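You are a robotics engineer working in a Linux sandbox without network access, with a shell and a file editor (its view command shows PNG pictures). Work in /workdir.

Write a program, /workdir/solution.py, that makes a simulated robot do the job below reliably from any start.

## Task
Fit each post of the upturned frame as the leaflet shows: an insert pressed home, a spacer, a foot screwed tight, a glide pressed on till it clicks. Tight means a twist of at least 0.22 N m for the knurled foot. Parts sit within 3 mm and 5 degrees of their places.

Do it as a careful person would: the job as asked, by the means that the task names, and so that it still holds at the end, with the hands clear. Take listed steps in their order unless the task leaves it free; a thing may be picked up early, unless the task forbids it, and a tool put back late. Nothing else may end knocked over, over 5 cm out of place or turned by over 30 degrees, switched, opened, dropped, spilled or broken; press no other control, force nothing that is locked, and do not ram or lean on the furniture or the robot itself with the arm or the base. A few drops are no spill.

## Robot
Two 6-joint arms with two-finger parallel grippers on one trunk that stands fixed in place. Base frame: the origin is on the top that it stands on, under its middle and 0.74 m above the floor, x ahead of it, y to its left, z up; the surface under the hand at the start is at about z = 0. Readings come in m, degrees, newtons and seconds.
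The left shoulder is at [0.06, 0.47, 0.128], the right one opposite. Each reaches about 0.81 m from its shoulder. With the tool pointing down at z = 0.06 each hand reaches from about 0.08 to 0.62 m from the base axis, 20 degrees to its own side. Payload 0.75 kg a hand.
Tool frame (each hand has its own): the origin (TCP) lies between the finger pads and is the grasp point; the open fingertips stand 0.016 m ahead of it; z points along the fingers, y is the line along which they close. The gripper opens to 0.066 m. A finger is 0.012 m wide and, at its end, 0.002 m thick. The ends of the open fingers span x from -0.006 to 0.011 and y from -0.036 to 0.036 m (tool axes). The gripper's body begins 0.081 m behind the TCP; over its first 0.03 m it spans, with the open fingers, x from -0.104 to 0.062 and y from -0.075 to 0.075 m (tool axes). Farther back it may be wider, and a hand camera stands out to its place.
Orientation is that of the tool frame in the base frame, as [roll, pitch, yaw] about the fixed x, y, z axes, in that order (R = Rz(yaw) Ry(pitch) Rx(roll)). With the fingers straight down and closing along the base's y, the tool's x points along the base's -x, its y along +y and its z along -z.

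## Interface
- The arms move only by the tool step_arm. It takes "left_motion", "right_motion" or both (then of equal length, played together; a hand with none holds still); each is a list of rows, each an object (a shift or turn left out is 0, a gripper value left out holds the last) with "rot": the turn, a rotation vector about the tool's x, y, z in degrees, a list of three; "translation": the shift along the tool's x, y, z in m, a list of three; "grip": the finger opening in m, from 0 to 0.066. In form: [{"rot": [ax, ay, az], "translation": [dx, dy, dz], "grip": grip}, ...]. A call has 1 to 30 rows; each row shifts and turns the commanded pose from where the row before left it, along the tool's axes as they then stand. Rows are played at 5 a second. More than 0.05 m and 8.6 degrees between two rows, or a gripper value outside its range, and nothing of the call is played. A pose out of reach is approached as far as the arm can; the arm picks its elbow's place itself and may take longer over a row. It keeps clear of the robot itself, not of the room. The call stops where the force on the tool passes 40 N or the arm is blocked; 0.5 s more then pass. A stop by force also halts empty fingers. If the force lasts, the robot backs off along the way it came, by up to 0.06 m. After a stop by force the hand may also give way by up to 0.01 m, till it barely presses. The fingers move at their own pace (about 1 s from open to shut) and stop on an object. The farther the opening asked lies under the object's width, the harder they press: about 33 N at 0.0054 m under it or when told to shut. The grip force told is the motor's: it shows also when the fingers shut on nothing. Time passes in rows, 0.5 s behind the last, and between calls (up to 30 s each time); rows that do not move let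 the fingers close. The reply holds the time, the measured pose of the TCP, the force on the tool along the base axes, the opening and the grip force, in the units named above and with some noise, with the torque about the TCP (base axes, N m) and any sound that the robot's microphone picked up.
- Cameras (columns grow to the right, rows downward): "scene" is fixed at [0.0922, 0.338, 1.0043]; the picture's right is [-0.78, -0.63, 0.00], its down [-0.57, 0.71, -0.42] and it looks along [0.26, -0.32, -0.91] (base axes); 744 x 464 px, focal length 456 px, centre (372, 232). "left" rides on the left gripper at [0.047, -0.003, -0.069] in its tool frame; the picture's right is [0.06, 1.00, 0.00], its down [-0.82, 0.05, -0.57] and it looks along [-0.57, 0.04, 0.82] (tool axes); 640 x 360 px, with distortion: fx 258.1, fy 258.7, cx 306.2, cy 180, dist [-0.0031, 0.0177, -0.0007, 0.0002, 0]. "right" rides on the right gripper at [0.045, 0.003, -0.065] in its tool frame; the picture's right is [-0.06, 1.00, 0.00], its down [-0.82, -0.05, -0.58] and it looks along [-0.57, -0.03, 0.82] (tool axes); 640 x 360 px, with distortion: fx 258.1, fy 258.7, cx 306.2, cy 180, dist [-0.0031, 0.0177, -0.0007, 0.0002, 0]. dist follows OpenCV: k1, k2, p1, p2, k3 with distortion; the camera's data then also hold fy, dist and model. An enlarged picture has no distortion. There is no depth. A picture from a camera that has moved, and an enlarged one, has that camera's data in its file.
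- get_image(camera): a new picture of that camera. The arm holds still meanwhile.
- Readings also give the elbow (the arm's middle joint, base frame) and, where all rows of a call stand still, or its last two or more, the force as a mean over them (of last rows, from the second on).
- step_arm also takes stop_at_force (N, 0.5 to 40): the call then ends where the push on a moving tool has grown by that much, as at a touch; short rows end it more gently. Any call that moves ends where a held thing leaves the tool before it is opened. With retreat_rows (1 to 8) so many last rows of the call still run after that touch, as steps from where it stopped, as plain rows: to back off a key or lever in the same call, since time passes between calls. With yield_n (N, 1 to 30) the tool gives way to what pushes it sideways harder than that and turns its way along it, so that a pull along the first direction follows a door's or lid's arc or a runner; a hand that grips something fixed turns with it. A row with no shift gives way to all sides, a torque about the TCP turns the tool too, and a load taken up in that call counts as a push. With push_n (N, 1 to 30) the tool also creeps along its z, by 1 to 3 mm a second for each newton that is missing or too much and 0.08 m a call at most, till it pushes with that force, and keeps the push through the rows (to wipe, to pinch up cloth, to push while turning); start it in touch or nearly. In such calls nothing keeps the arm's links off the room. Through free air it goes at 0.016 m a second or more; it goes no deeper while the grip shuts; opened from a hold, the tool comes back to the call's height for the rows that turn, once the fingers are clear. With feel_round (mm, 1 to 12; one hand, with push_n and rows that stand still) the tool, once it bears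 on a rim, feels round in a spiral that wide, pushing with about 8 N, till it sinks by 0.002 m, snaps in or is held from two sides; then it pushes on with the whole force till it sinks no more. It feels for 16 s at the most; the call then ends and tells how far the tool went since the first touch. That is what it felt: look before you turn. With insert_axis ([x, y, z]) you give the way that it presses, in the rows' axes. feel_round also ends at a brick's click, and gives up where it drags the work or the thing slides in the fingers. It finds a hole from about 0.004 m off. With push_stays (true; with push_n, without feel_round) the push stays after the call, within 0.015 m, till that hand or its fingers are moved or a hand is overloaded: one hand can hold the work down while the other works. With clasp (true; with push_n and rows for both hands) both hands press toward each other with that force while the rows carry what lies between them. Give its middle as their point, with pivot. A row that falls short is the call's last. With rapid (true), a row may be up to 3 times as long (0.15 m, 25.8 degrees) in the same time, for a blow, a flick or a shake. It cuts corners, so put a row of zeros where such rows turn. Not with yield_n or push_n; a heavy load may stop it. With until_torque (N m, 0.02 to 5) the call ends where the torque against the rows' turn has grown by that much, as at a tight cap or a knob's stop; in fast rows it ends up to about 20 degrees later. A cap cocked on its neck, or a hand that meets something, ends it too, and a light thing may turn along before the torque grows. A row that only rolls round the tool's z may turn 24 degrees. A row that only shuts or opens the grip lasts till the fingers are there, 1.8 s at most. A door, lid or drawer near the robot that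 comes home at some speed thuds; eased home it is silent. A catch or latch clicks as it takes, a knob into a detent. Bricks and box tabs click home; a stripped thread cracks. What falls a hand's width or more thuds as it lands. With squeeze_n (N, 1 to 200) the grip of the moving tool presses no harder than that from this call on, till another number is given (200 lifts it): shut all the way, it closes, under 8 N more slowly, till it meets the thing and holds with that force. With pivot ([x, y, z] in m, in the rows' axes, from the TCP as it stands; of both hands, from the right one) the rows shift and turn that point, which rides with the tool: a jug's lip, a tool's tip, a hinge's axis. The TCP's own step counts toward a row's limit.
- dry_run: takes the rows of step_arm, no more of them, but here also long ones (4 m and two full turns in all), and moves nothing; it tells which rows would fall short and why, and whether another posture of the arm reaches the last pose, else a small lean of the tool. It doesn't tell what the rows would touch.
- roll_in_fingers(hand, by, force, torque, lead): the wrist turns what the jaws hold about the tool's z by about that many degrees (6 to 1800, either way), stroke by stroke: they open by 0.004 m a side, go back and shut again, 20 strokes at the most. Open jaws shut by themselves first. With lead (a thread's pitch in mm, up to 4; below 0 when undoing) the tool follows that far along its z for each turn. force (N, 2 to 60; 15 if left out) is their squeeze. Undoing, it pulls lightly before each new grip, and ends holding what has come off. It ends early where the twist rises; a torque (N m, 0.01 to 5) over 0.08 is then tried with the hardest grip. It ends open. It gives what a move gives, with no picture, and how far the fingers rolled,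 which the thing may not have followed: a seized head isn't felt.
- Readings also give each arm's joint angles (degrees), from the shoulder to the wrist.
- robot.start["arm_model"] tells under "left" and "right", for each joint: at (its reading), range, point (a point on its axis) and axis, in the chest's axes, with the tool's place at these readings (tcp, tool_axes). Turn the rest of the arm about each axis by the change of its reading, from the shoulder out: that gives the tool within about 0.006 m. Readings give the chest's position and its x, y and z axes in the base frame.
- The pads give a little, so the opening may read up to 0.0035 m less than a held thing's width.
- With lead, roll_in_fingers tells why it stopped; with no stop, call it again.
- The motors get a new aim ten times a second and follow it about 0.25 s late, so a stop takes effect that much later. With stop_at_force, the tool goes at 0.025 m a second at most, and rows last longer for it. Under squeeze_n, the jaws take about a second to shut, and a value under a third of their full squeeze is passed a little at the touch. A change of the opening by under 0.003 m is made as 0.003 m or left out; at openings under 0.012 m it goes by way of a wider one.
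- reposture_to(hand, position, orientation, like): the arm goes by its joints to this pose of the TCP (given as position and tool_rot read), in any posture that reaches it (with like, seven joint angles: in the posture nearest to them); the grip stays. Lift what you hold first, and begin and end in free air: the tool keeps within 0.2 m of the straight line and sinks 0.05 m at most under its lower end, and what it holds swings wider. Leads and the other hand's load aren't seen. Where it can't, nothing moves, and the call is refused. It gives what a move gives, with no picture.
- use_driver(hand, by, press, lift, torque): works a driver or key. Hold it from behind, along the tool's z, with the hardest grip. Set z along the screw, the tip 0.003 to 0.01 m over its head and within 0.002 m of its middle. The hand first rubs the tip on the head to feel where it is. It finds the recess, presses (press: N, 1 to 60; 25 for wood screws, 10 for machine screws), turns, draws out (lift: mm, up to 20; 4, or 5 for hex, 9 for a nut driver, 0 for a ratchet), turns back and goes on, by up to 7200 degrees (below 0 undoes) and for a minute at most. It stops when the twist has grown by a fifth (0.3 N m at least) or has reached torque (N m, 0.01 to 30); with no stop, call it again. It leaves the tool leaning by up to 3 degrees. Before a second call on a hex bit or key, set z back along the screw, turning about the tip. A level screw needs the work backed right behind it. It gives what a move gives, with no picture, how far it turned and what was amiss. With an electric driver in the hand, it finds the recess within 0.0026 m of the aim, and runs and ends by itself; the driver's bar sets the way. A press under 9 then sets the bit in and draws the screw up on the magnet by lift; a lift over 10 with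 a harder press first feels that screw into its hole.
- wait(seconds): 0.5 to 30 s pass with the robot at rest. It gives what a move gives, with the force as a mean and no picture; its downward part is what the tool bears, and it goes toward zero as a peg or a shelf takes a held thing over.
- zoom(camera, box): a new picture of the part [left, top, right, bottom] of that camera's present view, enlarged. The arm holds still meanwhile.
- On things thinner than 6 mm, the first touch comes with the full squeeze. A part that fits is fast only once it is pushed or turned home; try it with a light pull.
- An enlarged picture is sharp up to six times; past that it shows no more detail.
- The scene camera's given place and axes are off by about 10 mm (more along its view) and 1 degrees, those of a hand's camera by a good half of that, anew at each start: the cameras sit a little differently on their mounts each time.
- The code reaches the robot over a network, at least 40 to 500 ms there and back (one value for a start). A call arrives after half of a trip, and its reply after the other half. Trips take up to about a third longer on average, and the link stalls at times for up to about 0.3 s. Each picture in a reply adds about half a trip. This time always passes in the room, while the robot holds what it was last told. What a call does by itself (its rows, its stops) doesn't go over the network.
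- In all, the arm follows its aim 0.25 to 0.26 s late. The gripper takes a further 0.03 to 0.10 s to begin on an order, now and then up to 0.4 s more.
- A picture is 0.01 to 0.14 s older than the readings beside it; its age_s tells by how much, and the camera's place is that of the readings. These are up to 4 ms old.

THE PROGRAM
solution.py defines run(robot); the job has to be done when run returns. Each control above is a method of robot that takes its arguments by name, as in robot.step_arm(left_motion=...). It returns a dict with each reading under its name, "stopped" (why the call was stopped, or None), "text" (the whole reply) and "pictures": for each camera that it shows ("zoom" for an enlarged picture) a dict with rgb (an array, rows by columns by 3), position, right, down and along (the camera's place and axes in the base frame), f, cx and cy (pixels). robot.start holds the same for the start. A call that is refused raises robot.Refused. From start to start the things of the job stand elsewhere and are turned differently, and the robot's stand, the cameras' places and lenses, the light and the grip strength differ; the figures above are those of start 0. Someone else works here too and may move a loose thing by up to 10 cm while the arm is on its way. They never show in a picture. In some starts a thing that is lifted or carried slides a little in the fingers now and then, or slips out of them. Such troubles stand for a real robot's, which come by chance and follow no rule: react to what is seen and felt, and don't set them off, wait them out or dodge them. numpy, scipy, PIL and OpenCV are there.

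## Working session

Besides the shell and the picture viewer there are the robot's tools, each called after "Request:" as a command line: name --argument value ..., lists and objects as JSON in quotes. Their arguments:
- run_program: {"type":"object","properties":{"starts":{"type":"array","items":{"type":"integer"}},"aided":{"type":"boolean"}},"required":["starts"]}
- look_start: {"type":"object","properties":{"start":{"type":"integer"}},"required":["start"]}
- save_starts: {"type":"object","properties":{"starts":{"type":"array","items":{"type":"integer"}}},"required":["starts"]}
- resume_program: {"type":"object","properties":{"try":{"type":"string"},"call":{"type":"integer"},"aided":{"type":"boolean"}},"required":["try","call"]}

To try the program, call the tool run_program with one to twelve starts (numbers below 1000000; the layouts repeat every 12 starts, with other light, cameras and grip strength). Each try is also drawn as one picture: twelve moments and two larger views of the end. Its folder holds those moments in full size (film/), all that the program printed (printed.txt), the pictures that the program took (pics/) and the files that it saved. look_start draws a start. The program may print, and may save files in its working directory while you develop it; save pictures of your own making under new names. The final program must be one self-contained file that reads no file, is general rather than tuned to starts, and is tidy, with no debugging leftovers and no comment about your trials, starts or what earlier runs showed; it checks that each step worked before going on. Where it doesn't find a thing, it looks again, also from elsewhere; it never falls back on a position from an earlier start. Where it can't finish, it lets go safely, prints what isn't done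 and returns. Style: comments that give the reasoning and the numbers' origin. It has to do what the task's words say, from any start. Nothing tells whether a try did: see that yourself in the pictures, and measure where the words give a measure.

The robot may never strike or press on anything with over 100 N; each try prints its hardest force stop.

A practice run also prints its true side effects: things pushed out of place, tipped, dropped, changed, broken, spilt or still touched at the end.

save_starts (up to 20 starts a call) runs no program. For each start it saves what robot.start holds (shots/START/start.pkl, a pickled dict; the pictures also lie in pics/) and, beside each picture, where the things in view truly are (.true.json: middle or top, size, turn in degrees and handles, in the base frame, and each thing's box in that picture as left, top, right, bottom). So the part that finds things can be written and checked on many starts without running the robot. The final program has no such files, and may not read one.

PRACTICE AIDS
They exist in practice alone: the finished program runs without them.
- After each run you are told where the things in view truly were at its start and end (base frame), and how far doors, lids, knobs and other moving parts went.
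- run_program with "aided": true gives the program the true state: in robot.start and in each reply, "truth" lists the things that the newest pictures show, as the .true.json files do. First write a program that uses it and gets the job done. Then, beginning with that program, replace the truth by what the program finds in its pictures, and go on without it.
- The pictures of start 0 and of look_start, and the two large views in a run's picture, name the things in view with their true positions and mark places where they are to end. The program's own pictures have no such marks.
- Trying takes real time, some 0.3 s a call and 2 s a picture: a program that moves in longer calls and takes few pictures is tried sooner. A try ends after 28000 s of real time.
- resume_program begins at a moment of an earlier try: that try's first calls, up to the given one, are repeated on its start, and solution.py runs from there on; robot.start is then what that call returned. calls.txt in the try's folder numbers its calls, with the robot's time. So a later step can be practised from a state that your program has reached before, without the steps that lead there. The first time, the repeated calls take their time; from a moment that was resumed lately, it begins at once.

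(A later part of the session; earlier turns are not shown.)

```bash
cd /workdir; wc -l dev/src/*; ls runs | tail -5
```

```text
    97 dev/src/10_geometry.py
   192 dev/src/20_shapes.py
   207 dev/src/30_view.py
   304 dev/src/40_arm.py
   136 dev/src/50_room.py
   360 dev/src/60_survey.py
   195 dev/src/65_parts.py
   331 dev/src/70_hands.py
   461 dev/src/80_job.py
  2283 total
018_start2
018_start3
018_start7
018_start8
019_start3
```

```bash
cd /workdir; cat dev/src/80_job.py
```

```text
# ---------------------------------------------------------------------------
# The job
# ---------------------------------------------------------------------------

PITCH = 1.5 * MM       # of the feet's M10 thread; 4 turns take up the 6 mm that a foot stands proud
OFF_CENTRE = 2.5 * MM  # a part that is seen farther from its post's axis has missed its place
STEPS = 40             # the most steps that are spent on one kind of part
TIGHT = 0.35           # N m; 0.22 are asked for, and the joints' friction blurs the reading by 0.1


class Post:
    """One of the frame's posts and the kinds of part on it.

    The newest part is `loose` until it has been seen to sit right and has been fastened. Till then
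    it stands `proud` of its seat; `snapped` and `binds` tell what fastening it has shown so far.
    """

    def __init__(self, room, at):
        self.room, self.at = room, at
        self.kinds, self.parts = [], []
        self.settle()

    def settle(self):
        self.proud, self.loose, self.snapped, self.binds = 0.0, False, False, False

    def seat(self, kind):
        return self.room.frame.pose @ self.at @ shift(z=kind.seat)

    def heights(self):
        return [(kind, kind.seat + self.proud * (kind is self.kinds[-1])) for kind in self.kinds]

    def has(self, kind):
        return kind in self.kinds and not (kind is self.kinds[-1] and self.loose)

    def add(self, kind):
        self.kinds.append(kind)
        self.proud, self.loose = kind.proud, True
        self.parts.append(Part(kind, shift(z=self.proud) @ self.seat(kind)))
        self.room.fitted.append(self.parts[-1])

    def lose_top(self):
        self.room.lost_at = self.seat(self.kinds.pop())[:3, 3]
        self.room.fitted.remove(self.parts.pop())
        self.settle()


class Job:
    def __init__(self, robot):
        self.link = Link(robot)
        self.arms = [Arm(self.link, "left"), Arm(self.link, "right")]
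        self.room = Room(self.arms)
        self.survey = Survey(self.room)
        self.posts = [Post(self.room, at) for at in POST_PLACES]
        self.frame_in_doubt = False

    # -- Keeping track of the frame

    def update_frame(self, at):
        self.room.frame.pose = at
        for post in self.posts:
            post.parts = [Part(kind, at @ post.at @ shift(z=height)) for kind, height in post.heights()]
        self.room.fitted = [part for post in self.posts for part in post.parts]

    def sight_post(self, view, post, blockers=()):
        """The foot of a post as a near view shows it, by the frame and what is fast on it."""
        shape, blockers = FRAME, list(blockers)
        for each in self.posts:
            for (kind, height), part in zip(each.heights(), each.parts):
                # Until its foot is tight, a spacer can lie 2 mm aside on the rim of its recess.
                if each.has(FEET if kind is SPACERS else kind):
                    shape = shape.joined(kind.shape, each.at @ shift(z=height))
                else:
                    blockers.append(part)
        frame = self.room.frame.pose
        top = frame @ post.at @ shift(z=POST_TOP)
        fit = sight(view, Thing(shape, frame), top, spread((3, 3, 1), (0.3, 0.3, 1)),
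                    spread((6, 6, 1), (0.3, 0.3, 2)), blockers, good=0.78)
        P('  post',self.link.robot.n,round(fit.quality,2),fit.count,(to_vector(inverse(top)@fit.pose@inverse(frame)@top)*[1e3,1e3,1e3,57,57,57]).round(1)) #D
        if fit.quality < 0.55:
            self.frame_in_doubt = True
            raise Trouble("the frame is not where it was")
        top = place(fit.pose @ post.at, [0, 0, POST_TOP])
        upright = shift(*top[:2]) @ turn_z(heading(fit.pose[:, 0]))
        self.update_frame(upright @ inverse(post.at))
        return shift(z=top[2] - POST_TOP) @ upright

    # -- Getting a part into the right hand

    def choose(self, kind, posts):
        """The post to serve next, the way to take a part for it (None if there is none), and the part."""
        room = self.room
        parts = [part for part in room.loose if part.kind is kind]
        outs = [ways_by_hold(room, kind, post.seat(kind), STANDING_HOLDS, post.parts) for post in posts]
        ins = [ways_to_take(room, part) for part in parts]
        # A hold that does not suit the post means setting the part down once on the way.
        plans = [[min(((way.cost + (out[key].cost if key in out else 50), way) for key, way in taking.items()),
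                      key=lambda plan: plan[0], default=(1000, None)) for taking in ins] for out in outs]
        pairs = [pair for pair in zip(*linear_sum_assignment([[cost for cost, _ in row] for row in plans]))
                 if plans[pair[0]][pair[1]][1]]
        P(' choose',[[round(c) for c,_ in row] for row in plans],[round(min((w.cost for w in o.values()),default=-1)) for o in outs]) #D
        if not pairs:
            return None, None, parts[0]
        # The most awkward post comes first, while the others are still low.
        row, column = max(pairs, key=lambda pair: min((way.cost for way in outs[pair[0]].values()), default=0))
        return posts[row], plans[row][column][1], parts[column]

    def ferry_places(self, load, post):
        """Ways to put a load on the bare table, where a hand that reaches the post can take it."""
        room, kind = self.room, load.kind
        onward = ways_by_hold(room, kind, post.seat(kind), STANDING_HOLDS, post.parts) if post else {}
        arms = [load.arm] + [min(onward.values(), key=lambda way: way.cost).arm] if onward else [load.arm]
        found = []
        for spot in self.survey.free_spots(arms):
            for azimuth in kind.azimuths(load.lean)[::3]:
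                at = kind.resting(spot, load.lean, azimuth)
                way = best_way(room, load.arm, kind, at, load.hold)
                costs = [way.cost + out.cost + again.cost for (arm, _), out in onward.items() if way
                         for again in [best_way(room, arm, kind, at, out.hold)] if again]
                if costs or (way and not onward):
                    found.append((min(costs, default=way.cost), way, at))
            if len(found) >= 8:
                break
        return [(way, at) for _, way, at in sorted(found, key=lambda entry: entry[0])]

    def set_down(self, load, post=None):
        """Put a load down on a spot that a last look shows to be bare."""
        arm, kind, room = load.arm, load.kind, self.room
        for way, at in self.ferry_places(load, post):
            room.travel(arm, way.look)
            view = load.sight()
            P('  spot',(at[:2,3]*1e3).round(),round(way.cost),round(clutter(view, at[:3, 3], [load.part()]),3)) #D
            if clutter(view, at[:3, 3], [load.part()]) < TIDY:
                break
            self.survey.views.append(view)
        else:
            raise Trouble(f"no place was found to set the {kind.name} down")
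        tool = nearest_tool(kind, at, load.hold, way.tool)
        arm.go(shift(z=30 * MM) @ tool)
        arm.come_down_to(shift(z=3 * MM) @ tool, 1.3 * MM)
        arm.go(shift(z=-1.5 * MM) @ tool, pace=0.07)
        room.lost_at = at[:3, 3]
        release(arm, way)
        part = find_part([arm.look()], kind, at[:3, 3], room.tall_things(), 25 * MM, contrast=0.2)
        if part is None:
            raise Trouble(f"the {kind.name} has not stayed where it was set down")
        P('  stood',((part.pose[:3,3]-at[:3,3])*1e3).round(1),round(lean(part.pose)/DEG,1)) #D
        room.loose.append(part)

    # -- Fitting

    def wiggle(self, arm):
        """Rub a held part round lightly in a spiral, out to 2 mm and back, so that it drops in."""
        centre = arm.tool_at(arm.goal)
        centre = shift(z=max(0, arm.miss(centre)[2] - 2.5 * MM)) @ centre
        angles = np.linspace(0, 8 * np.pi, 41)
        radii = 2 * MM * np.sin(angles / 8)
        arm.go(*[shift(radius * np.cos(angle), radius * np.sin(angle)) @ centre
                 for radius, angle in zip(radii, angles)])

    def lower(self, load, way, post, strict):
        """Bring a load down into its place on a post, as far as it goes freely; tells if it went in."""
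        arm, kind = load.arm, load.kind
        self.room.travel(arm, way.look)
        view = load.sight()
        seat = self.sight_post(view, post, [load.part()]) @ shift(z=kind.seat)
        tool = nearest_tool(kind, seat, load.hold, way.tool)
        if np.abs(to_vector(inverse(way.tool) @ tool)[3:]).max() > 6 * DEG:
            return False
        arm.go(shift(z=kind.travel + 12 * MM) @ tool, pace=0.5)
        arm.come_down_to(shift(z=kind.travel + 2.5 * MM) @ tool, 0.5 * MM, tries=6, depth_counts=0.25)
        P('  over',self.link.robot.n,(arm.miss(tool)*1e3).round(1)) #D
        # Where the fingertips would meet the post first, the part falls the rest of the way.
        low = max(kind.proud, headroom(tool, kind.ledge + 0.5 * MM))
        self.link.heard = ""
        if not arm.sink_to(shift(z=low) @ tool):
            P('  in',(arm.miss(tool)*1e3).round(1),arm.reading('ft_force')) #D
            self.wiggle(arm)
            arm.sink_to(shift(z=low) @ tool)
        P('  down',round(low*1e3,1),(arm.miss(tool)*1e3).round(1),arm.reading('ft_force')) #D
        # A part that has missed its opening is still at the height where it should have engaged.
        if strict and arm.miss(tool)[2] > (low + kind.travel) / 2:
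            arm.back_off()
            return False
        return True

    def put_on(self, load, post):
        """Put a load onto a post; tells if that could be done as it is held."""
        arm, kind, room = load.arm, load.kind, self.room
        try:
            for attempt in range(3):
                way = best_way(room, arm, kind, post.seat(kind), load.hold, post.parts)
                if way is None:
                    return False
                room.balked.append(way.tool)
                # A spacer's recess has only 0.4 mm of play. If it stays on the rim, its foot seats it.
                if self.lower(load, way, post, strict=kind is not SPACERS or attempt == 0):
                    room.balked.pop()
                    post.add(kind)
                    post.snapped = self.link.has_snapped()
                    release(arm, way)
                    return True
            return False
        finally:
            # A part that slips out above the post may have landed on it.
            if arm.load and not load.is_held() and distance(arm.tool, post.seat(kind)) < 0.15:
                post.add(kind)

    def inspect(self, view, post):
        """A post's newest part as it lies there, and whether that is askew."""
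        kind = post.kinds[-1]
        seat = self.sight_post(view, post) @ shift(z=kind.seat)
        part = Part(kind, shift(z=post.proud) @ seat)
        about = part.pose @ shift(*kind.middle)
        # One view cannot tell higher from nearer, except for a part that is centred on its post.
        fit = sight(view, part, about, spread((0.1, 0.1, 3), (0.3, 0.3, 0.5)), spread((0.1, 0.1, 6), (0.3, 0.3, 0.5)))
        free = sight(view, part, about, spread((2, 2, 2), (4, 4, 3)), spread((6, 6, 4), (12, 12, 10)))
        P('  top',self.link.robot.n,kind.name,*[(round(f.quality,2),round(colour_match(view, kind, f.pose, contrast=0),2),(np.r_[place(f.pose,kind.middle)-place(seat,kind.middle),lean(f.pose)/DEG*1e-3]*1e3).round(1).tolist()) for f in (fit,free)],tr(self.link.robot,post)) #D
        if free.quality > fit.quality + 0.15:
            fit = free
        part.pose = fit.pose
        offset = part.middle - place(seat, kind.middle)
        # What lies under a missing part has like edges, but another colour or a lower place.
        if fit.quality < 0.5 or colour_match(view, kind, fit.pose, contrast=0) < 0.55 or offset[2] < -5 * MM:
            post.lose_top()
            raise Trouble(f"the {kind.name} is not on its post")
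        post.proud = max(offset[2], 0)
        return part, np.linalg.norm(offset[:2]) > OFF_CENTRE or lean(part.pose) > 12 * DEG

    def attend(self, post):
        """Fasten the part that lies on a post; if it is askew, take it off and give it as a load."""
        kind = post.kinds[-1]
        ways = ways_by_hold(self.room, kind, post.seat(kind), STANDING_HOLDS, post.parts)
        if not ways:
            raise Trouble(f"no hand can get at the {kind.name} on its post")
        way = min(ways.values(), key=lambda way: way.cost)
        way.arm.grip(kind.width + PLAY)
        self.room.travel(way.arm, way.look)
        part, askew = self.inspect(way.arm.look(), post)
        if askew:
            return self.take_back(post, way, part)
        if kind is FEET:
            self.screw(post)
        elif kind is not SPACERS and not post.snapped:
            self.push_home(post, way, part)
        post.settle()
        return None

    def take_back(self, post, way, part):
        tool = shift(*part.middle - place(post.seat(part.kind), part.kind.middle)) @ way.tool
        self.room.balked.append(way.tool)
        try:
            return pick_up(way, part, shift(z=headroom(tool, part.kind.ledge + 2 * MM)) @ tool)
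        finally:
            if way.arm.load:
                post.lose_top()

    def push_home(self, post, way, part):
        """Press a part from above with the fingertips, harder and harder, until it is heard to snap in."""
        arm, kind = way.arm, part.kind
        # So far apart, the tips bear on the floor of an insert's recess, either side of its thread.
        arm.grip(15 * MM)
        top = place(part.pose, [0, 0, kind.height - 3 * MM * (kind is INSERTS)])
        corners = place(way.tool, TIP_CORNERS)
        tool = shift(*top - [*corners.mean(axis=0)[:2], corners[:, 2].min()]) @ way.tool
        arm.go(shift(z=25 * MM) @ tool)
        arm.come_down_to(shift(z=6 * MM) @ tool, 1 * MM)
        self.link.heard = ""
        arm.sink_to(shift(z=kind.proud - max(post.proud, kind.proud)) @ tool)
        for _ in range(10):
            # Push fits take up to 25 N, the reading includes some friction, and the robot stops at 40 N.
            felt = np.linalg.norm(arm.reading("ft_force"))
            if self.link.has_snapped() or felt > 34:
                break
            # A joint that sticks and then slips makes the force jump, so the steps stay small.
            arm.press(arm.pressing + min(36 - felt, 6 if felt > 12 else 10))
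            P('   press',round(arm.pressing),arm.reading('ft_force'),(arm.miss(arm.tool_at(arm.goal))*1e3).round(1)) #D
        arm.press(0)
        post.snapped = self.link.has_snapped()
        arm.back_off()
        arm.grip(kind.width + PLAY)
        arm.follow([way.look], 0.6)
        _, askew = self.inspect(arm.look(), post)
        # If it stays silent twice, it may have gone home earlier, which its height tells.
        if askew or not (post.snapped or post.binds and post.proud < kind.proud / 2):
            post.binds, post.snapped = True, False
            self.room.balked.append(way.tool)
            raise Trouble(f"the {kind.name} does not snap in")

    def sweep(self, post):
        """The arm, hold and range of spins (from the highest) for the best strokes round a foot."""
        options, seat = [], post.seat(FEET)
        for arm, angle in itertools.product(self.arms, np.array([0, 12, 18, 24, 30, 38]) * DEG):
            # Upright, the foot's axis goes on the wrist's, so that no other joint has to move.
            hold = hold_for(FEET, angle, 2 * MM) if angle else shift(-FINGERTIP[0]) @ hold_for(FEET, 0, 3 * MM)
            run = []
            for spin in np.arange(360, -360, -10) * DEG:
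                tool = tool_for(seat, hold, spin)
                low, high = arm.joints_for(tool), arm.joints_for(shift(z=FEET.proud + 8 * MM) @ tool)
                if (low is None or high is None or abs(low[3]) > 50 * DEG
                        or self.room.clearance(arm, [low], FEET.width + PLAY, post.parts)[0] < 8 * MM):
                    run = []
                    continue
                run = [(spin, low, high)] if run and np.abs(low - run[-1][1]).max() > 25 * DEG else run + [(spin, low, high)]
                # Upright, only the wrist turns. Tilted, the whole arm swings and strays from the circle.
                run = run[-10:] if angle else run[-19:]
                middle = run[len(run) // 2]
                look = look_joints(arm, tool_for(seat, hold, middle[0]), 70 * MM)
                if len(run) > 4 and look is not None:
                    cost = (200 / len(run) + angle / DEG / 4 + abs(middle[1][3]) / DEG / 3 + abs(middle[1][5]) / DEG / 40
                            + max(0, 30 - min(each[2][2] for each in run) / DEG) / 2)
                    options.append((Way(arm, hold, tool_for(seat, hold, middle[0]), look, cost), [each[0] for each in run]))
        if not options:
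            raise Trouble("no hand can get round the foot to turn it")
        return min(options, key=lambda option: option[0].cost)

    def screw(self, post):
        """Turn a foot clockwise, stroke by stroke, until it twice resists with the torque asked for."""
        way, spins = self.sweep(post)
        arm, middle = way.arm, len(spins) // 2
        arm.grip(FEET.width + PLAY)
        self.room.travel(arm, way.look)
        foot, _ = self.inspect(arm.look(), post)
        seat = shift(*foot.middle[:2], foot.pose[2, 3] - post.proud) @ pose(post.seat(FEET)[:3, :3])
        P(' screw',arm.side,round((np.pi-lean(way.hold))/DEG),len(spins),round(way.cost)) #D

        def tool(index):
            return tool_for(shift(z=post.proud) @ seat, way.hold, spins[index])

        def swing(first, last, **options):
            arm.regain_aim()
            step = 1 if last > first else -1
            return arm.go(*map(tool, range(first, last + step, step)), **options)

        arm.go(shift(z=25 * MM) @ tool(middle))
        arm.come_down_to(tool(middle), 1 * MM)
        turned, resisted, reached = 0.0, 0, middle
        if post.binds:
            # A thread that has started askew is freed by turning it back.
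            swing(reached, len(spins) - 1, pace=1.2)
            grasp(arm, post.parts[-1])
            swing(len(spins) - 1, 0, pace=0.6)
            arm.grip(FEET.width + PLAY)
            reached = 0
        while resisted < 2:
            if turned > 2 * np.pi * (FEET.proud / PITCH + 2):
                break
            swing(reached, 0, pace=1.2)
            P('   at',(arm.miss(tool(0))*1e3).round(1)) #D
            if np.linalg.norm(arm.miss(tool(0))[:2]) > 2.5 * MM:
                arm.come_down_to(tool(0), 1.5 * MM)
            # The stop comes 0.25 s late, so fast strokes get a grip that slips before a thread strips.
            closing = resisted or 2 * np.pi * post.proud / PITCH < spins[0] - spins[-1] + 30 * DEG
            grasp(arm, post.parts[-1], None if closing else 15)
            before = arm.tool
            reply = swing(0, len(spins) - 1, pace=0.3 if closing else 1.0, until_torque=TIGHT)
            stroke = (heading(before[:, 1]) - heading(arm.tool[:, 1]) + np.pi / 2) % (2 * np.pi) - np.pi / 2
            P('   stroke',self.link.robot.n,round(stroke/DEG),round((turned+stroke)/DEG),(arm.miss(tool(-1))*1e3).round(1),arm.reading('ft_force'),arm.reading('torque')) #D
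            arm.grip(FEET.width + PLAY)
            turned += stroke
            post.proud = max(post.proud - PITCH * stroke / (2 * np.pi), 0)
            reached = int(np.clip(stroke / (10 * DEG), 0, len(spins) - 1))
            resisted = 0 if not reply["stopped"] else resisted + 1 if stroke < 25 * DEG else 1
        swing(reached, middle, pace=1.2)
        arm.go(shift(z=25 * MM) @ tool(middle))
        arm.follow([way.look], 0.6)
        self.inspect(arm.look(), post)
        post.binds = post.proud > 1.2 * MM
        if post.binds:
            raise Trouble(f"the foot stays {post.proud / MM:.1f} mm above its seat")
        if resisted < 2:
            raise Trouble("the foot turns on without getting tight")

    # -- The order of work

    def step(self, kind, posts):
        """Do the next thing that brings the posts nearer to having their parts of a kind."""
        post = next((post for post in posts if kind in post.kinds), None)
        if post:
            load = self.attend(post)
        else:
            if not any(part.kind is kind for part in self.room.loose):
                self.survey.search(kind)
            post, way, part = self.choose(kind, posts)
            load = take(self.room, way, part) if way else nudge(self.room, part)
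        if load and not load.upright:
            load = hand_over(self.room, load)
        if load and not self.put_on(load, post):
            self.set_down(load, post)

    def recover(self):
        """After trouble: get both hands empty and clear, and find the frame again if need be."""
        for arm in self.arms:
            if arm.load and not arm.load.is_held():
                self.room.lost_at, arm.load = arm.tool[:3, 3], None
            if not arm.parked:
                if not arm.load:
                    arm.grip(min(max(arm.opening + 8 * MM, 30 * MM), OPEN))
                arm.back_off()
        if self.frame_in_doubt:
            self.update_frame(self.survey.find_frame_again())
            self.frame_in_doubt = False
        for arm in self.arms:
            if arm.load:
                self.set_down(arm.load)

    def fit_all(self, kind):
        """Fit a kind of part to every post that is ready for it."""
        ready = [post for post in self.posts if all(map(post.has, KINDS[:KINDS.index(kind)]))]
        troubled, searches = False, 0
        # Each post takes up to three steps (ferry, put on, fasten); the rest are for setbacks.
        for _ in range(STEPS):
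            posts = [post for post in ready if not post.has(kind)]
            if not posts or searches > 2:
                break
            try:
                if troubled:
                    self.recover()
                troubled = False
                self.step(kind, posts)
                CK(self) #D
            except Trouble as trouble:
                print(f"Setback: {trouble}.")
                P('TROUBLE',self.link.robot.n,trouble) #D
                troubled, searches = True, searches + isinstance(trouble, NotFound)
        if troubled:
            self.recover()

    def work(self):
        self.survey.explore()
        for kind in KINDS:
            find_parts(self.room, kind, self.survey.views, self.survey.views, 4)
        P(self.link.robot.n,'survey',len(self.survey.views),''.join(p.kind.name[0] for p in self.room.loose)); CK(self); ST0(self) #D
        for kind in KINDS:
            self.fit_all(kind)

    def finish(self):
        """Get both hands empty and clear, whatever has happened, and tell what is not done."""
        self.frame_in_doubt = False
        for action in [self.recover] * 2 + [functools.partial(self.room.park, arm) for arm in self.arms]:
            try:
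                action()
            except Trouble as trouble:
                print(f"While clearing the hands: {trouble}.")
        for number, post in enumerate(self.posts, 1):
            missing = [kind.name for kind in KINDS if not post.has(kind)]
            if missing:
                print(f"Not done on post {number}: {', '.join(missing)}.")


def run(robot):
    robot=Rec(robot) #D
    job = Job(robot)
    try:
        job.work()
    except Exception as trouble:
        print(f"Giving up: {trouble}.")
        P(traceback.format_exc()) #D
    job.finish()
    P('end',robot.n,job.link.readings.get('time'),round(time.time()-robot.t0),round(time.process_time()),__import__('resource').getrusage(0).ru_maxrss//1000) #D
```

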